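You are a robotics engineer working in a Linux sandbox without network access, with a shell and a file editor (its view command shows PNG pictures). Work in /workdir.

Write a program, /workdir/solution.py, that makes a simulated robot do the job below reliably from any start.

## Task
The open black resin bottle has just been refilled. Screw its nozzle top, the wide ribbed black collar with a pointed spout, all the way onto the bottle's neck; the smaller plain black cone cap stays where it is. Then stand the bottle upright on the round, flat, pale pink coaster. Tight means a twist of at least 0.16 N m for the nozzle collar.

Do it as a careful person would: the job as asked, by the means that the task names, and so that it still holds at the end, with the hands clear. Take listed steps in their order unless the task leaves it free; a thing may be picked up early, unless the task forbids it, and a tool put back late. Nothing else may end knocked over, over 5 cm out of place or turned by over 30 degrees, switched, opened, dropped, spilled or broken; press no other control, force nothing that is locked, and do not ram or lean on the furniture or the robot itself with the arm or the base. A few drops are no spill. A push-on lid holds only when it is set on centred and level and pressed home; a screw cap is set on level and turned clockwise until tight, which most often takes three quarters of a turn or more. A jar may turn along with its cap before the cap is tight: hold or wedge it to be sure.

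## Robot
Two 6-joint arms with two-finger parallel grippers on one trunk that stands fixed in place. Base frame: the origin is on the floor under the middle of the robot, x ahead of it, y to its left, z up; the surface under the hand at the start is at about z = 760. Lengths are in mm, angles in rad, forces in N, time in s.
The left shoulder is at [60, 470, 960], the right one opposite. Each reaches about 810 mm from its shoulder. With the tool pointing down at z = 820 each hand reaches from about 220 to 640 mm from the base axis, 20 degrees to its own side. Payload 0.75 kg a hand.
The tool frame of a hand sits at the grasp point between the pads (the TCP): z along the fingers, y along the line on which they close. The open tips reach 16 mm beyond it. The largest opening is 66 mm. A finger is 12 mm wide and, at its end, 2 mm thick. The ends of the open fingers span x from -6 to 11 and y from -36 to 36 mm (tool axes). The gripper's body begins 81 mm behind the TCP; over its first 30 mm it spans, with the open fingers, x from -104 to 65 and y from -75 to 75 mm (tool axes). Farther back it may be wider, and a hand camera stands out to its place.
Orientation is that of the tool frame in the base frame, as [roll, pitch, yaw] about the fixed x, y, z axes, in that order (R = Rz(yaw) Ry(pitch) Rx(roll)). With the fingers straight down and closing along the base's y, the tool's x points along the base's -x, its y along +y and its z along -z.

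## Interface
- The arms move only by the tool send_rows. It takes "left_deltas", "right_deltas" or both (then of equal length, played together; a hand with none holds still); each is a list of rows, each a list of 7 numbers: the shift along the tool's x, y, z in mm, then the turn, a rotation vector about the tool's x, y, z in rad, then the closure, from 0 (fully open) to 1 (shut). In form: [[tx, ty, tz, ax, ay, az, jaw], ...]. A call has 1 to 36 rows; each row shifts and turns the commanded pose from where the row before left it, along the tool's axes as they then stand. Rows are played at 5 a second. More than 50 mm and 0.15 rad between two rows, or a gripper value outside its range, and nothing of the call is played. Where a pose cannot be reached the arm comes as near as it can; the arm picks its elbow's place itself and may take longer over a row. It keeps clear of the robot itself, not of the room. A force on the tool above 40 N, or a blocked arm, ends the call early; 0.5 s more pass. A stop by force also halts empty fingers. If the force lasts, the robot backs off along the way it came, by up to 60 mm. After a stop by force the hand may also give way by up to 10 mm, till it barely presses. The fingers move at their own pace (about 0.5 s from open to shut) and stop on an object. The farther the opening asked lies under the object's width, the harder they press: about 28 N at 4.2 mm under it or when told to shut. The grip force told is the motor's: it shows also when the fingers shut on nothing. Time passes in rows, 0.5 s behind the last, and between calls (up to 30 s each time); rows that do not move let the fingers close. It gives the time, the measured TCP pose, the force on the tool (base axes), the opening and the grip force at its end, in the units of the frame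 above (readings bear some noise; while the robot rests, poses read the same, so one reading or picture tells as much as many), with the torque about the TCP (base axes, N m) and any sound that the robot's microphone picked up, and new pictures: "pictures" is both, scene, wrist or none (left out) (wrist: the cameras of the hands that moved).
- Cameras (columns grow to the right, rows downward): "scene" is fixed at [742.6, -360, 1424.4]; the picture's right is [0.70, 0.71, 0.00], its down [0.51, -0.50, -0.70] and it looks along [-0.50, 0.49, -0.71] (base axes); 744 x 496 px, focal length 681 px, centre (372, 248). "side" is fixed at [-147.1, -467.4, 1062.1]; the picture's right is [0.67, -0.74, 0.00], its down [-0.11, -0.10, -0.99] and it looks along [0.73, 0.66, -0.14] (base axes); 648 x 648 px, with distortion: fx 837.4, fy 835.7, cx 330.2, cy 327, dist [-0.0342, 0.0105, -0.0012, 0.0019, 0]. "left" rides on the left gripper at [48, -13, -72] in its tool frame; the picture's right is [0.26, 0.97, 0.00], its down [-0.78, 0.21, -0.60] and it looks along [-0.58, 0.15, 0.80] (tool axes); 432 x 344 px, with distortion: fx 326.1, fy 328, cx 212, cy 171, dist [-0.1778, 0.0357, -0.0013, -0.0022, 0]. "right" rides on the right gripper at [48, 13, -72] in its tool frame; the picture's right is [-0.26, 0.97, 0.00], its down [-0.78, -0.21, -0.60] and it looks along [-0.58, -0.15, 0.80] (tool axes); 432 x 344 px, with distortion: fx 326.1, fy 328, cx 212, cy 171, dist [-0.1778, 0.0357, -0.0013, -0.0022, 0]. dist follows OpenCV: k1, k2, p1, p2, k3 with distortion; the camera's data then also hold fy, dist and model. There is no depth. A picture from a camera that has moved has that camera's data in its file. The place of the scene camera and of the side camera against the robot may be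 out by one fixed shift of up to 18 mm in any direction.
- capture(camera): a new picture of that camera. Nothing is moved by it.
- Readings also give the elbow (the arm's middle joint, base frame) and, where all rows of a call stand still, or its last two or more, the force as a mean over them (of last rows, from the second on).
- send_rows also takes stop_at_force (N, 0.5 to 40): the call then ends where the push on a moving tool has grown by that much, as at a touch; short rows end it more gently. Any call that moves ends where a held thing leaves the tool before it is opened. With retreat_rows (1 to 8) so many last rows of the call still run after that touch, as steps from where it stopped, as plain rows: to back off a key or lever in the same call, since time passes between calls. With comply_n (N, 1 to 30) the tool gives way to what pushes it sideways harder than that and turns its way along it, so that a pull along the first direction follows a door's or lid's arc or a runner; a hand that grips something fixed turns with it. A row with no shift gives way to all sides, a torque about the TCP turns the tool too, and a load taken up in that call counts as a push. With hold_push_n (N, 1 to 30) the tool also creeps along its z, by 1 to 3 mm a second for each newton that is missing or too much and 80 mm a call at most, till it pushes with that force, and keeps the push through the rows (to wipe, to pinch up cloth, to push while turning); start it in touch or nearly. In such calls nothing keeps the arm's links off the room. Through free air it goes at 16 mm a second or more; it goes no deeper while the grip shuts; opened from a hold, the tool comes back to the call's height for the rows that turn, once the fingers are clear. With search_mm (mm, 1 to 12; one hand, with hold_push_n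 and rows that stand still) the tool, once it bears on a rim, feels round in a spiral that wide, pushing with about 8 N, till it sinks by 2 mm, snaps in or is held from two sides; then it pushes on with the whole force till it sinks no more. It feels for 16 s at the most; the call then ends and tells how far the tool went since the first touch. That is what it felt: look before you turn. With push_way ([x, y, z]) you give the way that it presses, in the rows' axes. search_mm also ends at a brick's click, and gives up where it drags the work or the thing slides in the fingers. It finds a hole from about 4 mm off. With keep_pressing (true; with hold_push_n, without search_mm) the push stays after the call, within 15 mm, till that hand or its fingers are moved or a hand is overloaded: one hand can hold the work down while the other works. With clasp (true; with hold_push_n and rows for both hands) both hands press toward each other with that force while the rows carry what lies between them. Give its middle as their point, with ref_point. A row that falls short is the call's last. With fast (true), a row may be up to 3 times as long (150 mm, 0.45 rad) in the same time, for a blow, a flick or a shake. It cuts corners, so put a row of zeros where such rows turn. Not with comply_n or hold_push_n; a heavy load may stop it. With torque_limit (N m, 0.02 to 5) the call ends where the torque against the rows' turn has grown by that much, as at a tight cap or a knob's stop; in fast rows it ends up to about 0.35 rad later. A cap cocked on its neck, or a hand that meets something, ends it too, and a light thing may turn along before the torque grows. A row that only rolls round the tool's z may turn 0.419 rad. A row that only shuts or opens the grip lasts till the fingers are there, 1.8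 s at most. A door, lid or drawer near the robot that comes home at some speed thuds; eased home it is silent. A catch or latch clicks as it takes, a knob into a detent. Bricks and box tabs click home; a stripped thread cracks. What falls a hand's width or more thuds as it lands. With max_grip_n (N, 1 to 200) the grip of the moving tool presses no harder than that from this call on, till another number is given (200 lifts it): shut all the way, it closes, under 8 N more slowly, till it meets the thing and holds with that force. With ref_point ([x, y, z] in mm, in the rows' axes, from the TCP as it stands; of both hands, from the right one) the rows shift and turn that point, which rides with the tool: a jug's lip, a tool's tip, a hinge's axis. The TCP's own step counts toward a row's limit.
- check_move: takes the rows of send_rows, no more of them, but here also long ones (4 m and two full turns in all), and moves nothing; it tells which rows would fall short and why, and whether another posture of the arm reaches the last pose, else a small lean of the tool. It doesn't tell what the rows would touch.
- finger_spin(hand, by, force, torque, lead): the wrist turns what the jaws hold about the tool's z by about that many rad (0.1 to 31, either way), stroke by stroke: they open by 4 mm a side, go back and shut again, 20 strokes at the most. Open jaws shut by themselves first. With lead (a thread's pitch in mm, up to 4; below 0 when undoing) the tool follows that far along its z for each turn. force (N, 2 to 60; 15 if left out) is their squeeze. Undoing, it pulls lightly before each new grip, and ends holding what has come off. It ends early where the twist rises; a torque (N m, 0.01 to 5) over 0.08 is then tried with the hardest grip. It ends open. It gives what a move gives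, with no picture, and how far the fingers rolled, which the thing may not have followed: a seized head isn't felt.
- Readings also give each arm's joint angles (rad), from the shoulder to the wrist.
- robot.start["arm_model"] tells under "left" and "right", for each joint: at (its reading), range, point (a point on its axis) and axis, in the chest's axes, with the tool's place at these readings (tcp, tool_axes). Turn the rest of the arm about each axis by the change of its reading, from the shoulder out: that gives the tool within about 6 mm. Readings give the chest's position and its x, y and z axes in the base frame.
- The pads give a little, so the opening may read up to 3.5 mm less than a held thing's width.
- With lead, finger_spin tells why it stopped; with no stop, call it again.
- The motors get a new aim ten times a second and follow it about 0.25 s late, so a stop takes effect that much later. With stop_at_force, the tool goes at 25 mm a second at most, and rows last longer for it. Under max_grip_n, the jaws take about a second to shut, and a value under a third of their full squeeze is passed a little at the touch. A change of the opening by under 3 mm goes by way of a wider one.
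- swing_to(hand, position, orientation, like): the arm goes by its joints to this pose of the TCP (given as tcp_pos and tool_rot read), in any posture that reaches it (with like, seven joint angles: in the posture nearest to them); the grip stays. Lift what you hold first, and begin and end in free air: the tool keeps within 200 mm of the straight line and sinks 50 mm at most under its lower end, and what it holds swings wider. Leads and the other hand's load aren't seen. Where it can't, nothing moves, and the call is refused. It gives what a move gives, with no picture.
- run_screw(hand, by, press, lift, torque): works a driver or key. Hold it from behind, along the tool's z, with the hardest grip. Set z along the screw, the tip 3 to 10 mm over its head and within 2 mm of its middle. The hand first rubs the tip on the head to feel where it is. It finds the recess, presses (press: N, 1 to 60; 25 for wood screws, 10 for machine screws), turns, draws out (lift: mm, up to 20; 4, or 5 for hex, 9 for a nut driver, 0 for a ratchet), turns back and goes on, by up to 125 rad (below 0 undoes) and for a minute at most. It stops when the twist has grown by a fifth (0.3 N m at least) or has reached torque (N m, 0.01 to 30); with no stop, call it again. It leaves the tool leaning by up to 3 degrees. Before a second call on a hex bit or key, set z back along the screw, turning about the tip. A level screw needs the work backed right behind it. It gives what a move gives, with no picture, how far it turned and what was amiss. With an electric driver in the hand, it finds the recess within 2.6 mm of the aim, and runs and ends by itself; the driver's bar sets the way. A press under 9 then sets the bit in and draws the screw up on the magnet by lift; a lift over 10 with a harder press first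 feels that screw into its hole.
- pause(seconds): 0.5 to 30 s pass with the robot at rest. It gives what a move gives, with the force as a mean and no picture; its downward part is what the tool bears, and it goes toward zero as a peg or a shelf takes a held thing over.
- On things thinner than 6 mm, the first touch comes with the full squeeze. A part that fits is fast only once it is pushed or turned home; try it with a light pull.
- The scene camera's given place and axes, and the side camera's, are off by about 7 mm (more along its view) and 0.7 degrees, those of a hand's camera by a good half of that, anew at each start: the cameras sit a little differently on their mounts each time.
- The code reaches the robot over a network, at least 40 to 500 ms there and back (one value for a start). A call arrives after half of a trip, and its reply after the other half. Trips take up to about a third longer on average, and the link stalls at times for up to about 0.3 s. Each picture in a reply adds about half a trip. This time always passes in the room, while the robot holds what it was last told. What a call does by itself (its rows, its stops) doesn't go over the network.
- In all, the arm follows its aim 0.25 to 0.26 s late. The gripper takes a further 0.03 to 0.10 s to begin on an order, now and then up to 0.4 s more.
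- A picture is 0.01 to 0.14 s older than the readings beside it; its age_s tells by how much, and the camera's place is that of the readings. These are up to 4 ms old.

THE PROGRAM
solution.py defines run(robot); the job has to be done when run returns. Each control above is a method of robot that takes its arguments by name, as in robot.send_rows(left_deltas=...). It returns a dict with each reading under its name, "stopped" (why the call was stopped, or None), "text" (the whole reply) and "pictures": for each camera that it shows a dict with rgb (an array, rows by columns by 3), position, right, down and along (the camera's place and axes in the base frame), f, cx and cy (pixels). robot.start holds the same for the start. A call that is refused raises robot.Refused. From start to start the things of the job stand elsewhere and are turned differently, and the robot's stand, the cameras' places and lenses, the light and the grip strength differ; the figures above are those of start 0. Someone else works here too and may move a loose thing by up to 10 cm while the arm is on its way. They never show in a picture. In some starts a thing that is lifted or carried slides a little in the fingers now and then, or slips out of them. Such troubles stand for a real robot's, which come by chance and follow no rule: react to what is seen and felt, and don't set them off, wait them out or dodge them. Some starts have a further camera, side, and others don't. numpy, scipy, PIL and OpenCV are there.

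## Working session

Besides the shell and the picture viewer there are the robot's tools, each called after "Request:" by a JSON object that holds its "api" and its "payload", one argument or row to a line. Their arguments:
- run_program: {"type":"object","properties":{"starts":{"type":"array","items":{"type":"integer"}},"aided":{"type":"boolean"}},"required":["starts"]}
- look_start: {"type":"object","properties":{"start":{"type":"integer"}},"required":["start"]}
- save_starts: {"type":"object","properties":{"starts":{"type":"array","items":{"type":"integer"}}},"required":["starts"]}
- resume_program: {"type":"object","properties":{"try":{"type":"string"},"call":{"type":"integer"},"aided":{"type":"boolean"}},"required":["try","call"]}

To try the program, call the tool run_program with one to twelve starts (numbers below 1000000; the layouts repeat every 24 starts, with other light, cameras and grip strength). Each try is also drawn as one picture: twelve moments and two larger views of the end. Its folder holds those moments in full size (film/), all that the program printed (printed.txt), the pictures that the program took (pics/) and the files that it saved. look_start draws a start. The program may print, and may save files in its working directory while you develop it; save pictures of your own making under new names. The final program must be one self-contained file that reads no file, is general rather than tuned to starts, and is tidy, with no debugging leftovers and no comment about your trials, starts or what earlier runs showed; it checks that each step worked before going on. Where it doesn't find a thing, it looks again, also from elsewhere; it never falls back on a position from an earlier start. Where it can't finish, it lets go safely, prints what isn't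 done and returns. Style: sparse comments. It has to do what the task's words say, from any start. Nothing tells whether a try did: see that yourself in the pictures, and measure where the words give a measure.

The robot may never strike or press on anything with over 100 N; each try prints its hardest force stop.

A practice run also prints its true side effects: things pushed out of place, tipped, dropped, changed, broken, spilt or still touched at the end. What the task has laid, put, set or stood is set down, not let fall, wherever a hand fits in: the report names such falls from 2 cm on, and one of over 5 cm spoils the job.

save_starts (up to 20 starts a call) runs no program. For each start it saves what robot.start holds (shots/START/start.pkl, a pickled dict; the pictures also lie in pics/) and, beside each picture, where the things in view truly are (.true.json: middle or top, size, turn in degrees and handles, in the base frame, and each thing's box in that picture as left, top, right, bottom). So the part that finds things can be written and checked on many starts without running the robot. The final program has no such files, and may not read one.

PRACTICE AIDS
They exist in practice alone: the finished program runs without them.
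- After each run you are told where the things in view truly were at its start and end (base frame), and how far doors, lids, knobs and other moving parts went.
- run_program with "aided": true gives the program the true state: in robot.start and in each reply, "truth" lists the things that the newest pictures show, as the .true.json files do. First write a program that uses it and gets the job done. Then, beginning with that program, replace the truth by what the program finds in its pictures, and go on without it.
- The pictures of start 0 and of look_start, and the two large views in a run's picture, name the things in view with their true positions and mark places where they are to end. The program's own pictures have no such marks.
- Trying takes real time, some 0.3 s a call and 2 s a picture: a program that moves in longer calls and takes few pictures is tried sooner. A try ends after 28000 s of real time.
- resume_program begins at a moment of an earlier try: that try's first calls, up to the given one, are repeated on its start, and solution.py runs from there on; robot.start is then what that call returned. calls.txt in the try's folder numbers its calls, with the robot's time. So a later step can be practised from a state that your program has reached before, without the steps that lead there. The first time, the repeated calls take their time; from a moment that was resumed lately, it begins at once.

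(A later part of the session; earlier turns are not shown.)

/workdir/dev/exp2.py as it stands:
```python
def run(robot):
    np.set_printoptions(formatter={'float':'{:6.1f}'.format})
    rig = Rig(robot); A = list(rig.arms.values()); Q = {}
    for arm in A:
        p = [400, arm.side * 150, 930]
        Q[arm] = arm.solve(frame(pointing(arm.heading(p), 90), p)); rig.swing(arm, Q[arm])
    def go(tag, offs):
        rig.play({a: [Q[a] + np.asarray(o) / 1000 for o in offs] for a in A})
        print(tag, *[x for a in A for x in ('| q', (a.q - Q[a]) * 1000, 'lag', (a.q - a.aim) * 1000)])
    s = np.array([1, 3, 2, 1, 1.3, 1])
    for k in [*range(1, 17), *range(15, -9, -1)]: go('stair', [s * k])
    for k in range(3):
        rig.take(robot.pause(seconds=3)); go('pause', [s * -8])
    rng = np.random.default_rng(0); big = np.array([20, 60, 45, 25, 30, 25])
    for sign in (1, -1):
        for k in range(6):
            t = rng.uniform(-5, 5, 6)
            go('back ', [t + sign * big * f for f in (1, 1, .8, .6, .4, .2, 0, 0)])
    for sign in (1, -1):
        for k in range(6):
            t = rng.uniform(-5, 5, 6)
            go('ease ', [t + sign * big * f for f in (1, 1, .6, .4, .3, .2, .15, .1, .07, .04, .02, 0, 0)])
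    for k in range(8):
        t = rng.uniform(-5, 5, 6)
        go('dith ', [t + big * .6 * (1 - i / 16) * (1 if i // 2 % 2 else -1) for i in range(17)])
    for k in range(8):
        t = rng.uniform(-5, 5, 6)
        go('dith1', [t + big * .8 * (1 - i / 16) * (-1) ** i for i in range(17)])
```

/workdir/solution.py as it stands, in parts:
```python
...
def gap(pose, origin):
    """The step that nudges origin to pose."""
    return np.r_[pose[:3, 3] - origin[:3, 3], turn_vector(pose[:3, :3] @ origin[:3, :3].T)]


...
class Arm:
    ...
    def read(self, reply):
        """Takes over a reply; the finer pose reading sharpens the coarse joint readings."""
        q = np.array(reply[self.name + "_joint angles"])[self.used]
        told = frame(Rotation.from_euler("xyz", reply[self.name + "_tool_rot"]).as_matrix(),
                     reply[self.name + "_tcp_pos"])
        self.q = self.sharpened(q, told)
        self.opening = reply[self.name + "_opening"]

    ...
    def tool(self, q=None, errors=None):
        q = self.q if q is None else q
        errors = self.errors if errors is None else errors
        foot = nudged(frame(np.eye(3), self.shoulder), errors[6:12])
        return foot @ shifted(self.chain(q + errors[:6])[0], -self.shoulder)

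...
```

```bash
cd /workdir; cat runs/005*/printed.txt | head -72 | sed -E 's/ +/ /g' | awk -F'|' '{ if ($1 ~ /stair|pause/) print $1,$3; else {sub(/q \[[^]]*\]/,"",$2); sub(/q \[[^]]*\]/,"",$3); print $1,$2,$3}}'
```

```text
stair   q [ 1.3 8.1 2.9 3.6 2.9 3.2] lag [ 0.3 5.1 0.9 2.6 1.6 2.2]
stair   q [ 1.3 9.5 5.1 3.6 2.4 3.2] lag [ -0.7 3.5 1.1 1.6 -0.2 1.2]
stair   q [ 1.6 13.9 5.8 3.6 3.3 3.4] lag [ -1.4 4.9 -0.2 0.6 -0.6 0.4]
stair   q [ 1.8 16.2 8.0 3.6 3.9 3.5] lag [ -2.2 4.2 0.0 -0.4 -1.3 -0.5]
stair   q [ 2.2 18.1 12.2 3.7 3.1 3.9] lag [ -2.8 3.1 2.2 -1.3 -3.4 -1.1]
stair   q [ 2.7 20.9 15.1 3.9 2.6 4.2] lag [ -3.3 2.9 3.1 -2.1 -5.2 -1.8]
stair   q [ 3.5 23.6 18.0 2.2 4.1 4.5] lag [ -3.5 2.6 4.0 -4.8 -5.0 -2.5]
stair   q [ 6.4 25.8 17.7 2.2 7.3 5.6] lag [ -1.6 1.8 1.7 -5.8 -3.1 -2.4]
stair   q [ 7.5 33.2 22.7 4.0 12.5 6.1] lag [ -1.5 6.2 4.7 -5.0 0.8 -2.9]
stair   q [ 9.2 34.5 26.3 6.3 11.4 7.0] lag [ -0.8 4.5 6.3 -3.7 -1.6 -3.0]
stair   q [ 9.2 38.7 28.4 7.9 12.9 7.8] lag [ -1.8 5.7 6.4 -3.1 -1.4 -3.2]
stair   q [ 11.1 40.2 28.4 8.1 13.0 8.5] lag [ -0.9 4.2 4.4 -3.9 -2.6 -3.5]
stair   q [ 12.3 44.8 29.2 9.4 12.5 16.6] lag [ -0.7 5.8 3.2 -3.6 -4.4 3.6]
stair   q [ 12.9 46.7 29.8 15.3 12.3 17.4] lag [ -1.1 4.7 1.8 1.3 -5.9 3.4]
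stair   q [ 13.1 48.6 31.1 15.4 12.4 17.6] lag [ -1.9 3.6 1.1 0.4 -7.1 2.6]
stair   q [ 13.8 53.3 34.1 16.0 15.2 16.4] lag [ -2.2 5.3 2.1 0.0 -5.6 0.4]
stair   q [ 14.0 53.1 35.2 16.1 14.8 16.6] lag [ -1.0 8.1 5.2 1.1 -4.7 1.6]
stair   q [ 14.4 53.4 34.9 14.9 16.6 17.3] lag [ 0.4 11.4 6.9 0.9 -1.6 3.3]
stair   q [ 15.0 53.5 34.6 13.5 16.8 18.1] lag [ 2.0 14.5 8.6 0.5 -0.1 5.1]
stair   q [ 13.4 53.2 33.3 14.9 18.2 16.4] lag [ 1.4 17.2 9.3 2.9 2.6 4.4]
stair   q [ 10.5 53.5 33.0 14.7 16.6 13.3] lag [ -0.5 20.5 11.0 3.7 2.3 2.3]
stair   q [ 10.0 53.7 28.8 12.5 16.5 13.3] lag [ -0.0 23.7 8.8 2.5 3.5 3.3]
stair   q [ 10.3 53.5 28.8 8.5 11.8 12.7] lag [ 1.3 26.5 10.8 -0.5 0.1 3.7]
stair   q [ 10.0 53.0 29.2 9.2 10.5 12.3] lag [ 2.0 29.0 13.2 1.2 0.1 4.3]
stair   q [ 9.5 52.5 24.0 8.6 11.0 13.7] lag [ 2.5 31.5 10.0 1.6 1.9 6.7]
stair   q [ 9.0 52.9 18.3 9.2 12.6 13.2] lag [ 3.0 34.9 6.3 3.2 4.8 7.2]
stair   q [ 7.4 51.9 14.6 7.2 8.6 4.1] lag [ 2.4 36.9 4.6 2.2 2.1 -0.9]
stair   q [ 5.8 51.7 14.6 7.3 7.1 4.4] lag [ 1.8 39.7 6.6 3.3 1.9 0.4]
stair   q [ 5.6 51.8 13.1 6.3 8.1 3.7] lag [ 2.6 42.8 7.1 3.3 4.2 0.7]
stair   q [ 5.1 51.0 13.4 3.8 2.1 3.8] lag [ 3.1 45.0 9.4 1.8 -0.5 1.8]
stair   q [ 1.2 50.9 10.1 3.6 3.7 2.1] lag [ 0.2 47.9 8.1 2.6 2.4 1.1]
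stair   q [ 1.9 49.8 3.8 -0.1 4.0 3.4] lag [ 1.9 49.8 3.8 -0.1 4.0 3.4]
stair   q [ 1.2 45.6 1.0 -1.5 3.5 3.2] lag [ 2.2 48.6 3.0 -0.5 4.8 4.2]
stair   q [ 1.3 40.2 -0.4 -3.3 3.7 3.6] lag [ 3.3 46.2 3.6 -1.3 6.3 5.6]
stair   q [ -3.8 36.6 -0.3 0.5 -2.6 -2.3] lag [ -0.8 45.6 5.7 3.5 1.3 0.7]
stair   q [ -4.1 30.1 -1.4 -1.7 -7.5 -2.1] lag [ -0.1 42.1 6.6 2.3 -2.3 1.9]
stair   q [ -6.1 28.2 -2.4 -1.9 -4.7 -2.8] lag [ -1.1 43.2 7.6 3.1 1.8 2.2]
stair   q [ -6.0 27.4 -3.2 -2.1 -5.2 -2.7] lag [ -0.0 45.4 8.8 3.9 2.6 3.3]
stair   q [ -6.0 23.1 -2.9 -3.6 -7.8 -2.3] lag [ 1.0 44.1 11.1 3.4 1.3 4.7]
stair   q [ -7.0 21.8 -3.9 -5.8 -7.4 -2.6] lag [ 1.0 45.8 12.1 2.2 3.0 5.4]
pause   q [ -7.4 19.5 -9.2 -5.7 -7.8 -3.0] lag [ 0.6 43.5 6.8 2.3 2.6 5.0]
pause   q [ -8.1 17.6 -12.0 -5.6 -7.3 -2.0] lag [ -0.1 41.6 4.0 2.4 3.1 6.0]
pause   q [ -8.1 15.3 -13.1 -6.0 -7.0 -1.9] lag [ -0.1 39.3 2.9 2.0 3.4 6.1]
 REFUSED send_rows row 1 steps farther than a row can; nothing moved  
Traceback (most recent call last):  
 File "solution.py", line 628, in run  
 try: _run(L)  
 ~~~~^^^  
 File "solution.py", line 596, in run  
 go('back ', [t + sign * big * f for f in (1, 1, .8, .6, .4, .2, 0, 0)])  
 ~~^^^^^^^^^^^^^^^^^^^^^^^^^^^^^^^^^^^^^^^^^^^^^^^^^^^^^^^^^^^^^^^^^^^^^  
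 File "solution.py", line 586, in go  
 rig.play({a: [Q[a] + np.asarray(o) / 1000 for o in offs] for a in A})  
 ~~~~~~~~^^^^^^^^^^^^^^^^^^^^^^^^^^^^^^^^^^^^^^^^^^^^^^^^^^^^^^^^^^^^^  
 File "solution.py", line 534, in play  
 reply = self.take(self.robot.send_rows(**rows, **options))  
 ~~~~~~~~~~~~~~~~~~~~^^^^^^^^^^^^^^^^^^^  
 File "solution.py", line 616, in call  
 try: r = getattr(s.r, name)(**k)  
 ~~~~~~~~~~~~~~~~~~^^^^^  
Refused: row 1 steps farther than a row can; nothing moved  
  
real 39 cpu 0  
```

```bash
cd /workdir; python3 - <<'E'
s=open('dev/exp2.py').read()
s=s[:s.index('    s = np.array')]+'''    rng = np.random.default_rng(0); big = np.array([12, 0, 20, 15, 18, 15])
    up = np.array([0, -1, 0, 0, 0, 0])
    for sign in (1, -1):
        for k in range(6):
            t = rng.uniform(-5, 5, 6)
            go('back ', [t + sign * big * f + up * 60 * f for f in (.5, 1, 1, .8, .6, .4, .2, 0, 0)])
    for sign in (-1,):
        for k in range(6):
            t = rng.uniform(-5, 5, 6)
            go('ease ', [t + sign * big * f + up * 60 * f for f in (.5, 1, 1, .6, .4, .3, .2, .15, .1, .07, .04, .02, 0, 0)])
    for k in range(8):
        t = rng.uniform(-5, 5, 6)
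        go('dith ', [t + up * 30] + [t + big * .8 * (1 - i / 16) * (1 if i // 2 % 2 else -1) + up * 60 * (1 - i / 16) ** 2 for i in range(17)])
    for k in range(8):
        t = rng.uniform(-5, 5, 6)
        go('dith1', [t + up * 30] + [t + big * .8 * (1 - i / 16) * (-1) ** i + up * 60 * (1 - i / 16) ** 2 for i in range(17)])
'''
s=s.replace("('| q', (a.q - Q[a]) * 1000, 'lag', (a.q - a.aim) * 1000)","('lag', (a.q - a.aim) * 1000, gap(a.tool(), a.tool(a.aim))[:3])")
open('dev/exp2.py','w').write(s)
E
cat src/[123]*.py dev/exp2.py src/90_debug.py > solution.py
```

```text
(no output)
```

Request:
{"api": "run_program", "payload": {
  "starts": [3]
}}

```text
start 3: the program ran to its end; ended at 134 s after 36 calls; force stops 0; side effects: none; picture: runs/006_start3/film.png
truly, at the start (base frame, mm): resin bottle middle [389.0, -60.0, 811.0], turned 4.0 degrees; resin coaster middle [454.0, 124.0, 763.0], turned -103.0 degrees; agate palette middle [597.0, -18.0, 763.0], turned -90.0 degrees; nozzle collar middle [500.0, -270.0, 794.0], turned -90.0 degrees; flower earring middle [595.0, -82.0, 769.0], turned -90.0 degrees; round silicone mould middle [590.0, -100.0, 765.0], turned -90.0 degrees; tweezer leaf middle [661.0, 126.0, 764.0], turned to -0.0 degrees (shut 0.0, open 5.0); tweezers middle [670.0, 122.0, 764.0], turned 7.0 degrees; flower earring middle [592.0, -118.0, 769.0], turned -90.0 degrees; flower dish middle [655.0, 195.0, 767.0], turned -90.0 degrees; pressed sprig middle [638.0, 306.0, 763.0], turned -84.0 degrees; pink flower case lid middle [649.0, 305.0, 775.0], turned to -0.0 degrees (shut 0.0, open 125.0)
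truly, at the end (base frame, mm): resin bottle middle [389.0, -60.0, 811.0], turned 4.0 degrees; resin coaster middle [454.0, 124.0, 763.0], turned -103.0 degrees; nozzle collar middle [500.0, -270.0, 794.0], turned -90.0 degrees; flower earring middle [592.0, -118.0, 769.0], turned -90.0 degrees; round silicone mould middle [590.0, -100.0, 765.0], turned -90.0 degrees; flower earring middle [595.0, -82.0, 769.0], turned -90.0 degrees; agate palette middle [597.0, -18.0, 763.0], turned -90.0 degrees; flower dish middle [655.0, 195.0, 767.0], turned -90.0 degrees; tweezer leaf middle [661.0, 126.0, 764.0], turned to -0.0 degrees (shut 0.0, open 5.0); tweezers middle [670.0, 122.0, 764.0], turned 7.0 degrees; pressed sprig middle [638.0, 306.0, 763.0], turned -84.0 degrees; pink flower case lid middle [649.0, 305.0, 775.0], turned to -0.0 degrees (shut 0.0, open 125.0); pointed cap middle [670.0, -265.0, 784.0], turned -90.0 degrees; pink flower case middle [650.0, 305.0, 767.0], turned -90.0 degrees; pressed sprig middle [661.0, 304.0, 763.0], turned 96.0 degrees; finished ring middle [665.0, -357.0, 765.0], turned -70.0 degrees
truly, parts that move: tweezer leaf turns from 0 (shut) to 5 (open) degrees: -0 at the start, -0 to -0 on the way, -0 at the end; pink flower case lid turns from 0 (shut) to 125 (open) degrees: -0 at the start, -0 to -0 on the way, -0 at the end
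3   -3.9   -7.2    3.8] [  -0.4   -0.2   -3.4] lag [   1.4    6.6    1.8   -2.1   -5.3    2.0] [   0.1    0.4   -3.6]
dith  lag [   3.8    4.5    4.3   -2.2   -3.7    5.6] [  -1.4   -0.6   -3.3] lag [   2.1    6.4    6.7    2.9   -2.4    4.3] [  -2.2    0.0   -4.9]
dith  lag [   4.5    3.5    7.9   -1.3   -7.0    3.5] [  -1.9   -0.7   -3.9] lag [   4.4    7.4    7.2    2.5   -2.9    6.6] [  -3.0    0.7   -5.5]
dith  lag [   4.2    2.9   10.0   -2.3   -3.9    6.3] [  -2.6    0.4   -4.2] lag [   3.9    4.9    8.5    1.3   -6.3    5.9] [  -2.4    0.6   -4.8]
dith  lag [   5.0    6.8    9.6    0.3   -3.6    1.7] [  -3.2   -0.2   -6.0] lag [   4.9    7.5    7.1    1.8   -3.5    5.8] [  -2.9    0.9   -5.5]
dith  lag [   5.2    5.7   10.9   -1.0   -5.8    3.4] [  -3.0   -0.2   -5.8] lag [   5.1    8.7    8.9    0.8   -1.7    4.2] [  -3.5    0.1   -6.6]
dith  lag [   3.8    3.9    5.6   -0.5   -7.4    2.5] [  -1.3   -1.1   -3.5] lag [   4.4    5.8    7.5    1.0   -3.8    8.4] [  -2.7    0.6   -4.8]
dith  lag [   6.0    3.9   10.0   -1.2   -4.0    3.7] [  -3.3   -0.4   -4.7] lag [   4.6    4.9   10.1    3.6   -4.8    5.5] [  -3.4    0.7   -5.2]
dith  lag [   4.8    5.7    8.6    4.1   -1.5    8.0] [  -3.8   -0.7   -5.2] lag [   5.1    5.4   14.8   -3.3   -7.0    5.4] [  -3.3   -0.7   -6.8]
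dith1 lag [   5.7    2.7    9.8   -1.1   -6.1    6.9] [  -2.9   -0.7   -4.1] lag [   5.7    5.8    8.6   -1.0   -5.8    4.8] [  -2.7    0.8   -5.2]
dith1 lag [   5.9    4.4    9.6    0.3   -3.2    7.3] [  -3.6   -0.5   -4.8] lag [   5.2    5.8    7.5    0.2   -4.5    5.6] [  -2.7    0.8   -4.8]
dith1 lag [   4.8    5.6   10.6   -0.0   -3.9    4.1] [  -3.3    0.0   -5.7] lag [   4.3    5.4    9.9   -1.3   -6.9    2.8] [  -2.4    0.2   -5.4]
dith1 lag [   6.1    3.8    9.4   -2.5   -6.3    6.3] [  -2.7   -0.6   -4.5] lag [   4.2    6.5    8.6    1.3   -4.6    7.5] [  -2.8    0.4   -5.5]
dith1 lag [   5.6    7.1    9.3   -2.0   -9.0    5.1] [  -2.3   -0.9   -6.0] lag [   4.8    6.6    6.4    1.8   -5.2    3.6] [  -2.5    1.2   -4.9]
dith1 lag [   4.8    5.4    9.7   -1.0   -6.3    4.1] [  -2.6   -0.4   -5.3] lag [   5.1    7.5    4.9   -1.2   -5.5    3.6] [  -1.9    1.2   -4.9]
dith1 lag [   4.0    6.5    9.4   -1.0   -7.5    3.2] [  -2.1   -0.3   -5.7] lag [   6.1    7.3    6.4   -1.1   -7.2    5.3] [  -2.2    1.5   -5.2]
dith1 lag [   5.7    3.9    9.6   -2.6   -9.0    3.8] [  -2.2   -0.9   -4.6] lag [   4.7    6.5    7.5   -1.5   -8.3    6.3] [  -1.8    0.9   -5.2]
real 82 cpu 1
```

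```bash
cd /workdir; head -19 runs/006*/printed.txt | sed -E 's/ +/ /g'
```

```text
back lag [ 1.6 1.9 16.8 3.2 0.4 -0.9] [ -4.5 2.3 -5.7] lag [ 3.4 6.6 10.8 -1.7 3.4 4.7] [ -3.7 -1.8 -6.2]
back lag [ 1.0 -2.3 17.7 3.5 -2.0 6.4] [ -4.1 2.3 -4.0] lag [ 1.0 2.0 16.4 5.5 -0.2 1.1] [ -4.5 -2.1 -5.6]
back lag [ 0.4 -2.3 18.2 5.1 -4.7 5.7] [ -3.8 2.0 -4.2] lag [ 1.9 0.5 14.6 1.5 -1.1 2.2] [ -3.6 -1.8 -4.4]
back lag [ 3.5 0.3 19.9 2.0 -2.3 2.2] [ -5.1 2.0 -5.9] lag [ 2.0 4.3 15.4 3.4 -0.2 5.5] [ -4.3 -1.9 -6.4]
back lag [ 2.6 4.7 10.0 1.0 2.4 3.2] [ -3.5 1.4 -5.0] lag [ 3.9 5.7 11.7 -2.8 -0.0 2.6] [ -3.4 -1.5 -6.0]
back lag [ 3.2 2.2 13.7 -0.4 2.7 2.3] [ -4.2 2.0 -5.0] lag [ 3.3 2.4 17.2 1.4 -2.8 7.7] [ -4.4 -1.7 -6.1]
back lag [ -2.2 2.3 -0.5 1.8 -2.2 -4.9] [ 0.8 0.2 -0.9] lag [ -1.7 3.0 5.3 -0.3 -3.1 -2.1] [ -0.1 -1.3 -2.9]
back lag [ -1.1 1.2 0.1 -0.6 -4.7 0.6] [ 1.1 -0.2 -0.6] lag [ -2.5 2.4 2.2 -2.0 -4.6 -0.7] [ 1.2 -1.0 -1.8]
back lag [ 0.2 1.7 1.4 1.0 -5.4 0.5] [ 0.3 -0.6 -1.2] lag [ -0.8 4.1 0.6 -1.0 -4.3 2.1] [ 0.8 -0.0 -2.1]
back lag [ 0.3 2.1 1.7 0.6 -5.7 -0.0] [ 0.3 -0.6 -1.5] lag [ -2.3 3.8 1.1 -1.3 -4.9 -0.1] [ 1.3 -0.6 -2.1]
back lag [ -2.6 1.2 2.5 0.9 -4.5 -3.0] [ 0.8 0.7 -1.3] lag [ -1.8 2.0 4.3 -1.2 -7.8 0.4] [ 0.9 -0.6 -2.2]
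back lag [ -1.5 3.1 1.0 2.4 -5.3 0.2] [ 0.7 -0.3 -1.7] lag [ -3.5 1.2 5.2 0.0 -6.0 -8.6] [ 0.9 -1.4 -2.0]
ease lag [ 0.5 2.9 3.9 -3.0 -5.5 3.9] [ 0.2 0.3 -2.5] lag [ 0.1 3.7 5.2 0.7 -6.3 3.9] [ -0.4 -0.1 -3.2]
ease lag [ 0.7 7.3 4.7 1.8 -0.6 -2.4] [ -1.5 0.5 -4.7] lag [ 0.5 3.7 6.9 -3.4 -7.8 0.7] [ -0.1 -0.7 -3.7]
ease lag [ 1.4 1.1 8.0 -3.9 -6.5 5.0] [ -0.7 0.7 -2.8] lag [ 2.5 6.1 2.8 -4.1 -4.0 1.9] [ -0.4 0.1 -3.7]
ease lag [ -0.3 5.3 0.5 -1.8 -2.8 -1.5] [ 0.5 0.2 -2.6] lag [ 2.3 1.0 7.1 -3.9 -9.6 -0.3] [ -0.3 0.2 -2.5]
ease lag [ 3.5 3.0 2.3 -3.0 -3.8 -1.6] [ -0.7 -0.8 -2.1] lag [ 1.7 4.8 3.6 -1.6 -8.1 -1.8] [ -0.0 0.7 -3.3]
ease lag [ 2.6 4.0 5.3 -3.9 -7.2 3.8] [ -0.4 -0.2 -3.4] lag [ 1.4 6.6 1.8 -2.1 -5.3 2.0] [ 0.1 0.4 -3.6]
dith lag [ 3.8 4.5 4.3 -2.2 -3.7 5.6] [ -1.4 -0.6 -3.3] lag [ 2.1 6.4 6.7 2.9 -2.4 4.3] [ -2.2 0.0 -4.9]
```

```bash
cd /workdir && ls -la . src dev runs && cat src/10_base.py
```

```text
.:
total 84
drwxr-xr-x  9 agent agent  4096 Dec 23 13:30 .
drwxr-xr-x 22 root  root   4096 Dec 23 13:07 ..
drwxr-xr-x  2 agent agent  4096 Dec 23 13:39 dev
-rw-r--r--  1 agent agent   582 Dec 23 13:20 kin0.py
-rw-r--r--  1 agent agent   776 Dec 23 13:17 mont.py
drwxr-xr-x  2 agent agent  4096 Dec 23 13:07 pics
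-rw-r--r--  1 agent agent  1290 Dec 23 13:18 pnp0.py
drwxr-xr-x  7 agent agent  4096 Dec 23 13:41 runs
drwxr-xr-x 42 agent agent  4096 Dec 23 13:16 shots
-rw-r--r--  1 agent agent 30675 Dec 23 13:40 solution.py
drwxr-xr-x  2 agent agent  4096 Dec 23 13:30 src
drwxr-xr-x  3 agent agent  4096 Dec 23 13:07 start0
-rw-r--r--  1 agent agent   638 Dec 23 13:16 summ.py
drwxr-xr-x  2 agent agent  4096 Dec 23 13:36 v

dev:
total 125796
drwxr-xr-x 2 agent agent     4096 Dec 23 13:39 .
drwxr-xr-x 9 agent agent     4096 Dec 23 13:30 ..
-rw-r--r-- 1 agent agent 64376059 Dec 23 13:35 004_start0.pkl
-rw-r--r-- 1 agent agent 64376059 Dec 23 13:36 004_start10.pkl
-rw-r--r-- 1 agent agent      787 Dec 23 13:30 core.py
-rw-r--r-- 1 agent agent     2260 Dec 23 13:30 exp1.py
-rw-r--r-- 1 agent agent     1402 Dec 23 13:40 exp2.py
-rw-r--r-- 1 agent agent     2033 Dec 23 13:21 geo.py
-rw-r--r-- 1 agent agent     1167 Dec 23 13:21 t1.py
-rw-r--r-- 1 agent agent     2970 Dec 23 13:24 t2.py
-rw-r--r-- 1 agent agent     2148 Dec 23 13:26 t3.py
-rw-r--r-- 1 agent agent      668 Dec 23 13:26 t4.py
-rw-r--r-- 1 agent agent      983 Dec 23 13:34 t5.py
-rw-r--r-- 1 agent agent      459 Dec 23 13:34 t6.py
-rw-r--r-- 1 agent agent     1328 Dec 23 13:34 t7.py

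runs:
total 28
drwxr-xr-x 7 agent agent 4096 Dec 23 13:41 .
drwxr-xr-x 9 agent agent 4096 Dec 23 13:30 ..
drwxr-xr-x 4 agent agent 4096 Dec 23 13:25 003_start0
drwxr-xr-x 4 agent agent 4096 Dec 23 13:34 004_start0
drwxr-xr-x 4 agent agent 4096 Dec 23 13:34 004_start10
drwxr-xr-x 4 agent agent 4096 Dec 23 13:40 005_start10
drwxr-xr-x 4 agent agent 4096 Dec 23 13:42 006_start3

src:
total 44
drwxr-xr-x 2 agent agent  4096 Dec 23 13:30 .
drwxr-xr-x 9 agent agent  4096 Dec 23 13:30 ..
-rw-r--r-- 1 agent agent 16101 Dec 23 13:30 10_base.py
-rw-r--r-- 1 agent agent  8331 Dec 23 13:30 20_things.py
-rw-r--r-- 1 agent agent  3623 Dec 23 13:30 30_rig.py
-rw-r--r-- 1 agent agent  1218 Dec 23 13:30 90_debug.py
"""Screws the nozzle top onto the resin bottle and stands the bottle on the coaster.

The wood grain of the bench ties all pictures together, which calibrates arms and cameras.
Things are located by fitting their outlines. One hand holds the bottle, the other screws.
"""
import cv2
import numpy as np
from scipy import ndimage
from scipy.spatial.transform import Rotation

BENCH = 760.0
UP = np.array([0.0, 0.0, 1.0])
MAP_CORNER = np.array([152.0, -648.0])
MAP_SIZE = (704, 1152)


class Trouble(Exception):
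    """A step did not work."""


def unit(v):
    return v / np.maximum(np.linalg.norm(v, axis=-1, keepdims=True), 1e-9)


def turn(vector):
    return cv2.Rodrigues(np.asarray(vector, float))[0]


def turn_vector(matrix):
    return Rotation.from_matrix(matrix).as_rotvec()


def frame(axes, origin):
    pose = np.eye(4)
    pose[:3, :3], pose[:3, 3] = axes, origin
    return pose


def shifted(pose, shift):
    return frame(pose[:3, :3], pose[:3, 3] + shift)


def nudged(pose, step):
    return frame(turn(step[3:]) @ pose[:3, :3], pose[:3, 3] + step[:3])


def gap(pose, origin):
    """The step that nudges origin to pose."""
    return np.r_[pose[:3, 3] - origin[:3, 3], turn_vector(pose[:3, :3] @ origin[:3, :3].T)]


def standing(xy, z=BENCH):
    return frame(np.eye(3), [xy[0], xy[1], z])


def angle(a, b):
    return np.degrees(np.arccos(np.clip(unit(a) @ unit(b), -1, 1)))


def pointing(heading, pitch, roll=0.0):
    """Tool axes for fingers that dip by pitch toward heading (degrees)."""
    heading, pitch, roll = np.radians([heading, pitch, roll])
    return turn(UP * heading) @ turn([0, np.pi / 2 + pitch, 0]) @ turn(UP * roll)


def slopes(function, size, step=1e-5):
    value = function(np.zeros(size))
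    return value, np.array([(function(d) - value) / step for d in np.eye(size) * step]).T


class Arm:
    """An arm as its motors read it, and as it truly stands."""

    # Expected spread of the errors: joint zeros, the arm's foot, the camera's mount.
    SPREAD = np.r_[.02, .02, .02, .07, .07, .07, 6, 6, 6, .008, .008, .008, 4, 4, 4, .006, .006, .006]

    def __init__(self, name, start):
        model, chest = start["arm_model"][name], np.array(start["chest position"])
        self.name = name
        self.used = [j for j, axis in enumerate(model["axis"]) if any(axis)]
        self.at, self.limits = (np.array(model[key])[self.used] for key in ("at", "range"))
        self.points = np.array(model["point"])[self.used] + chest
        self.axes = unit(np.array(model["axis"])[self.used])
        self.home = frame(turn(turn_vector(np.array(model["tool_axes"]).T)), model["tcp"] + chest)
        self.shoulder = self.points[1]
        self.side = np.sign(self.shoulder[1])
        self.errors = np.zeros(len(self.SPREAD))
        self.jaw = 0.0
        self.read(start)
        self.aim = self.q.copy()
        self.mount = np.linalg.inv(self.chain(self.q)[0]) @ camera_pose(start["pictures"][name])

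    def chain(self, q):
        """The tool's pose by the motors, and its Jacobian."""
        rot, shift, points, axes = np.eye(3), np.zeros(3), [], []
        for point, axis, by in zip(self.points, self.axes, q - self.at):
            points.append(rot @ point + shift)
            axes.append(rot @ axis)
            rot = rot @ turn(axis * by)
            shift = points[-1] - rot @ point
        pose, axes = frame(rot, shift) @ self.home, np.array(axes)
        return pose, np.r_[np.cross(axes, pose[:3, 3] - np.array(points)).T, axes.T]

    def read(self, reply):
        """Takes over a reply; the finer pose reading sharpens the coarse joint readings."""
        q = np.array(reply[self.name + "_joint angles"])[self.used]
        told = frame(Rotation.from_euler("xyz", reply[self.name + "_tool_rot"]).as_matrix(),
                     reply[self.name + "_tcp_pos"])
        self.q = self.sharpened(q, told)
        self.opening = reply[self.name + "_opening"]

    def sharpened(self, q, told):
        pose, jacobian = self.chain(q)
        weight = np.repeat([1 / 0.08, 1 / 0.0005], 3)
        rows = np.r_[jacobian * weight[:, None], np.eye(6) / 0.001]
        return q + np.linalg.lstsq(rows, np.r_[gap(told, pose) * weight, np.zeros(6)], rcond=None)[0]

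    def tool(self, q=None, errors=None):
        q = self.q if q is None else q
        errors = self.errors if errors is None else errors
        foot = nudged(frame(np.eye(3), self.shoulder), errors[6:12])
        return foot @ shifted(self.chain(q + errors[:6])[0], -self.shoulder)

    def camera(self, q, errors=None):
        errors = self.errors if errors is None else errors
        return self.tool(q, errors) @ nudged(self.mount, errors[12:18])

    def solve(self, pose, seed=None):
        """Joint readings at which the tool truly has this pose, or None."""
        q = self.guess(pose) if seed is None else seed.copy()
        weight = np.repeat([1.0, 200.0], 3)
        for _ in range(40):
            miss = gap(pose, self.tool(q)) * weight
            if np.abs(miss).max() < 0.02:
                inside = (q > self.limits[:, 0] + 0.04) & (q < self.limits[:, 1] - 0.04)
                return q if inside.all() and q[2] > 0.4 else None
            jacobian = self.chain(q + self.errors[:6])[1] * weight[:, None]
            step = np.linalg.solve(jacobian.T @ jacobian + 4 * np.eye(6), jacobian.T @ miss)
            q = q + step * min(1, 0.4 / np.abs(step).max())
        return None

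    def guess(self, pose):
        wrist = pose[:3, 3] - 200 * pose[:3, 2] - self.shoulder
        bend = np.arccos(min(np.linalg.norm(wrist) / 606, 0.99))
        lean = np.arctan2(np.hypot(*wrist[:2]), wrist[2]) - bend - 0.196
        q = np.array([-self.side * np.arctan2(wrist[1], wrist[0]), lean, 2 * bend + 0.196, 0, 0, 0])
        rest = self.chain(q)[0][:3, :3].T @ pose[:3, :3]
        way = 1 if rest[0, 2] >= 0 else -1
        q[3] = -self.side * np.arctan2(way * rest[1, 2], way * rest[0, 2])
        q[4] = way * np.arccos(np.clip(rest[2, 2], -1, 1))
        q[5] = -self.side * turn_vector(self.chain(q)[0][:3, :3].T @ pose[:3, :3])[2]
        return q - self.errors[:6]

    def heading(self, point):
        return np.degrees(np.arctan2(point[1] - self.shoulder[1], point[0] - self.shoulder[0]))

    def distance(self, points):
        return np.linalg.norm(np.asarray(points)[..., :2] - self.shoulder[:2], axis=-1)


def camera_pose(picture):
    axes = np.array([picture["right"], picture["down"], picture["along"]]).T
    return frame(turn(turn_vector(axes)), picture["position"])


def sample(image, pixels):
    return ndimage.map_coordinates(image, [pixels[..., 1], pixels[..., 0]], order=1, mode="nearest")


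class View:
    """A picture and the best known pose of its camera."""

    def __init__(self, name, picture, arm=None):
        self.name, self.arm = name, arm
        self.rgb = np.asarray(picture["rgb"], np.float32)
        self.size = np.array(self.rgb.shape[1::-1])
        self.focal = np.array([picture["f"], picture.get("fy", picture["f"])], float)
        self.centre = np.array([picture["cx"], picture["cy"]]) - 0.5
        self.dist = np.array(picture.get("dist", np.zeros(5)), float)
        self.told = self.pose = camera_pose(picture)
        if arm:
            self.q = arm.sharpened(arm.q, self.told @ np.linalg.inv(arm.mount))
            self.pose = arm.camera(self.q)
        red, _, blue = cv2.split(cv2.GaussianBlur(self.rgb, (0, 0), 1.5) + 3)
        self.wood = (red > 1.1 * blue) & (red > 0.4 * np.percentile(red, 90))
        self.wood_colour = np.percentile(self.rgb[self.wood] if self.wood.sum() > 2000
                                         else self.rgb.reshape(-1, 3), 60, axis=0) + 1
        self.grain = self.bare = None

    def project(self, points):
        local = (points - self.pose[:3, 3]) @ self.pose[:3, :3]
        x, y = (np.clip(local[..., k] / np.maximum(local[..., 2], 1e-3), -5, 5) for k in (0, 1))
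        k1, k2, p1, p2, k3 = self.dist
        r = np.minimum(x * x + y * y, 2.0)
        gain = 1 + r * (k1 + r * (k2 + r * k3))
        return self.centre + self.focal * np.stack([x * gain + 2 * p1 * x * y + p2 * (r + 2 * x * x),
                                                    y * gain + 2 * p2 * x * y + p1 * (r + 2 * y * y)], -1)

    def shows(self, pixels, margin=2):
        return ((pixels >= margin) & (pixels <= self.size - 1 - margin)).all(-1)

    def rays(self, cells):
        points = np.c_[cells + MAP_CORNER, np.full(len(cells), BENCH)]
        return unit((points - self.pose[:3, 3]) @ self.pose[:3, :3])

    def flatten(self):
        """Draws the wood grain as seen from straight above, one pixel to the millimetre."""
        x, y = (MAP_CORNER[k] + 1.5 + 4 * np.arange(MAP_SIZE[k] // 4) for k in (0, 1))
        points = np.stack([*np.meshgrid(x, y), np.full((len(y), len(x)), BENCH)], -1)
        steep = unit(self.pose[:3, 3] - points)[..., 2] > 0.35
        pixels = cv2.resize(self.project(points).astype(np.float32), MAP_SIZE)
        wood = cv2.erode(self.wood.astype(np.uint8), np.ones((7, 7), np.uint8), borderValue=0)
        self.bare = cv2.remap(wood, pixels, None, cv2.INTER_NEAREST) & cv2.resize(steep.astype(np.uint8), MAP_SIZE)
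        grey = self.rgb.mean(2)
        excess = self.focal[0] / (self.pose[2, 3] - BENCH)
        if excess > 1.5:
            grey = cv2.GaussianBlur(grey, (0, 0), 0.4 * min(excess, 5))
        grey = np.log(cv2.remap(grey, pixels, None, cv2.INTER_CUBIC).clip(0) + 5)
        mask = self.bare.astype(np.float32)

        def blur(image, sigma):
            return cv2.GaussianBlur(image * mask, (0, 0), sigma) / (cv2.GaussianBlur(mask, (0, 0), sigma) + 1e-6)

        grain = blur(grey, 0.8) - blur(grey, 5)
        grain *= mask / np.sqrt(blur(grain ** 2, 8) + 1e-5)
        self.grain = np.clip(128 + 40 * grain, 0, 255).astype(np.uint8)


def on_bench(rays, pose):
    ways = rays @ pose[:3, :3].T
    return pose[:3, 3] + ways * (BENCH - pose[2, 3]) / np.minimum(ways[:, 2:], -0.05)


def likeness(a, b, window):
    a, b = a.astype(np.float32) - 128, b.astype(np.float32) - 128
    ab, aa, bb = (cv2.blur(image, (window, window)) for image in (a * b, a * a, b * b))
    return ab / np.sqrt(np.maximum(aa * bb, 1e5))


class Calibration:
    """Adjusts cameras and arms until all pictures agree on the bench's grain."""

    def __init__(self, arms):
        self.arms, self.views, self.links = arms, [], []

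    def rebuild(self, views):
        self.views, self.links = self.views + views, []
        self.link_by_features()
        self.adjust([40, 20, 10, 5, 3, 2, 1, 1])
        self.links = []
        for k, view in enumerate(self.views):
            view.flatten()
            self.link_by_flow(view, self.views[:k], 8)
        self.adjust([1, 0.5, 0.5, 0.5])

    def add(self, view):
        view.flatten()
        if self.link_by_flow(view, self.views, 4):
            self.views.append(view)
            self.adjust([3, 1, 0.5])

    def ties(self, arm):
        """How many of this arm's pictures agree with others."""
        return len({id(view) for a, b, rays_a, rays_b in self.links for view in (a, b) if view.arm is arm
                    and np.median(np.abs(self.mismatch(a.pose, b.pose, rays_a, rays_b))) < 0.4})

    def link_by_features(self):
        sift, matcher, known = cv2.SIFT_create(1500, 3, 0.02, 20), cv2.BFMatcher(), []
        for view in self.views:
            view.flatten()
            keys, marks = sift.detectAndCompute(view.grain, view.bare)
            if len(keys) < 30:
                continue
            cells = np.array([key.pt for key in keys])
            for other, other_cells, other_marks in known:
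                pairs = np.array([(m.queryIdx, m.trainIdx) for m, n in matcher.knnMatch(marks, other_marks, 2)
                                  if m.distance < 0.8 * n.distance], int).reshape(-1, 2)
                here, there = cells[pairs[:, 0]], other_cells[pairs[:, 1]]
                near = np.linalg.norm(here - there, axis=1) < 80
                self.link(view, other, here[near], there[near], 2.0)
            known.append((view, cells, marks))

    def link_by_flow(self, view, others, most):
        made = 0
        for other in sorted(others, key=lambda o: -np.count_nonzero((o.bare & view.bare)[::8, ::8])):
            shared = cv2.erode(view.bare & other.bare, np.ones((15, 15), np.uint8))
            spacing = int(np.clip(np.sqrt(np.count_nonzero(shared) / 300), 6, 20))
            here = (np.argwhere(shared[::spacing, ::spacing])[:, ::-1] * spacing).astype(np.float32, order="C")
            if len(here) < 20 or made == most:
                break
            there, found, error = cv2.calcOpticalFlowPyrLK(view.grain, other.grain, here, None,
                                                           winSize=(21, 21), maxLevel=2)
            good = (found[:, 0] > 0) & (error[:, 0] < 25) & (np.linalg.norm(there - here, axis=1) < 12)
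            made += self.link(view, other, here[good], there[good], 0.8)
        return made

    def link(self, view, other, here, there, tolerance):
        if len(here) < 16:
            return False
        agree = cv2.findHomography(here, there, cv2.RANSAC, tolerance)[1][:, 0] > 0
        if agree.sum() < 16:
            return False
        self.links.append((view, other, view.rays(here[agree]), other.rays(there[agree])))
        return True

    @staticmethod
    def mismatch(pose_a, pose_b, rays_a, rays_b):
        a, b = on_bench(rays_a, pose_a), on_bench(rays_b, pose_b)
        blur = np.hypot(*(((p - pose[:3, 3]) ** 2).sum(1) / (pose[2, 3] - BENCH)
                          for p, pose in ((a, pose_a), (b, pose_b))))
        return ((a - b)[:, :2] * 400 / blur[:, None]).ravel()

    def adjust(self, tolerances):
        count, size = len(self.views), len(Arm.SPREAD)
        slot = {view: 6 * k + np.arange(6) for k, view in enumerate(self.views)}
        slot.update({arm: 6 * count + size * k + np.arange(size) for k, arm in enumerate(self.arms)})
        total = 6 * count + size * len(self.arms)

        def include(index, miss, jacobian, weight):
            normal[np.ix_(index, index)] += jacobian.T @ (jacobian * weight[:, None])
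            pull[index] -= jacobian.T @ (weight * miss)

        for tolerance in tolerances:
            normal, pull = np.zeros((total, total)), np.zeros(total)
            for a, b, rays_a, rays_b in self.links:
                miss, jacobian = slopes(lambda d: self.mismatch(nudged(a.pose, d[:6]), nudged(b.pose, d[6:]),
                                                                rays_a, rays_b), 12)
                include(np.r_[slot[a], slot[b]], miss, jacobian, 2 / (tolerance + miss ** 2 / tolerance) ** 2)
            for view in self.views:
                arm = view.arm
                if arm:
                    miss, jacobian = slopes(lambda d: gap(nudged(view.pose, d[:6]),
                                                          arm.camera(view.q, arm.errors + d[6:])), 6 + size)
                    weight = np.repeat([0.3, 0.001], 3) ** -2
                    include(np.r_[slot[view], slot[arm]], miss, jacobian, weight / (1 + weight @ miss ** 2 / 30))
                else:
                    include(slot[view], gap(view.pose, view.told), np.eye(6), np.repeat([11, 0.008], 3) ** -2)
            for arm in self.arms:
                include(slot[arm], arm.errors, np.eye(size), Arm.SPREAD ** -2)
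            step = np.linalg.solve(normal, pull)
            for view in self.views:
                view.pose = nudged(view.pose, step[slot[view]])
            for arm in self.arms:
                arm.errors = arm.errors + step[slot[arm]]

    def bare_bench(self):
        """Map of where pictures from different places show the same grain."""
        votes = np.zeros(MAP_SIZE[::-1], int)
        for k, view in enumerate(self.views):
            view.flatten()
            for other in self.views[:k]:
                if np.linalg.norm(gap(view.pose, other.pose)[:3]) > 80:
                    votes += (likeness(view.grain, other.grain, 15) > 0.65) & (view.bare & other.bare > 0)
        return votes >= 2
```

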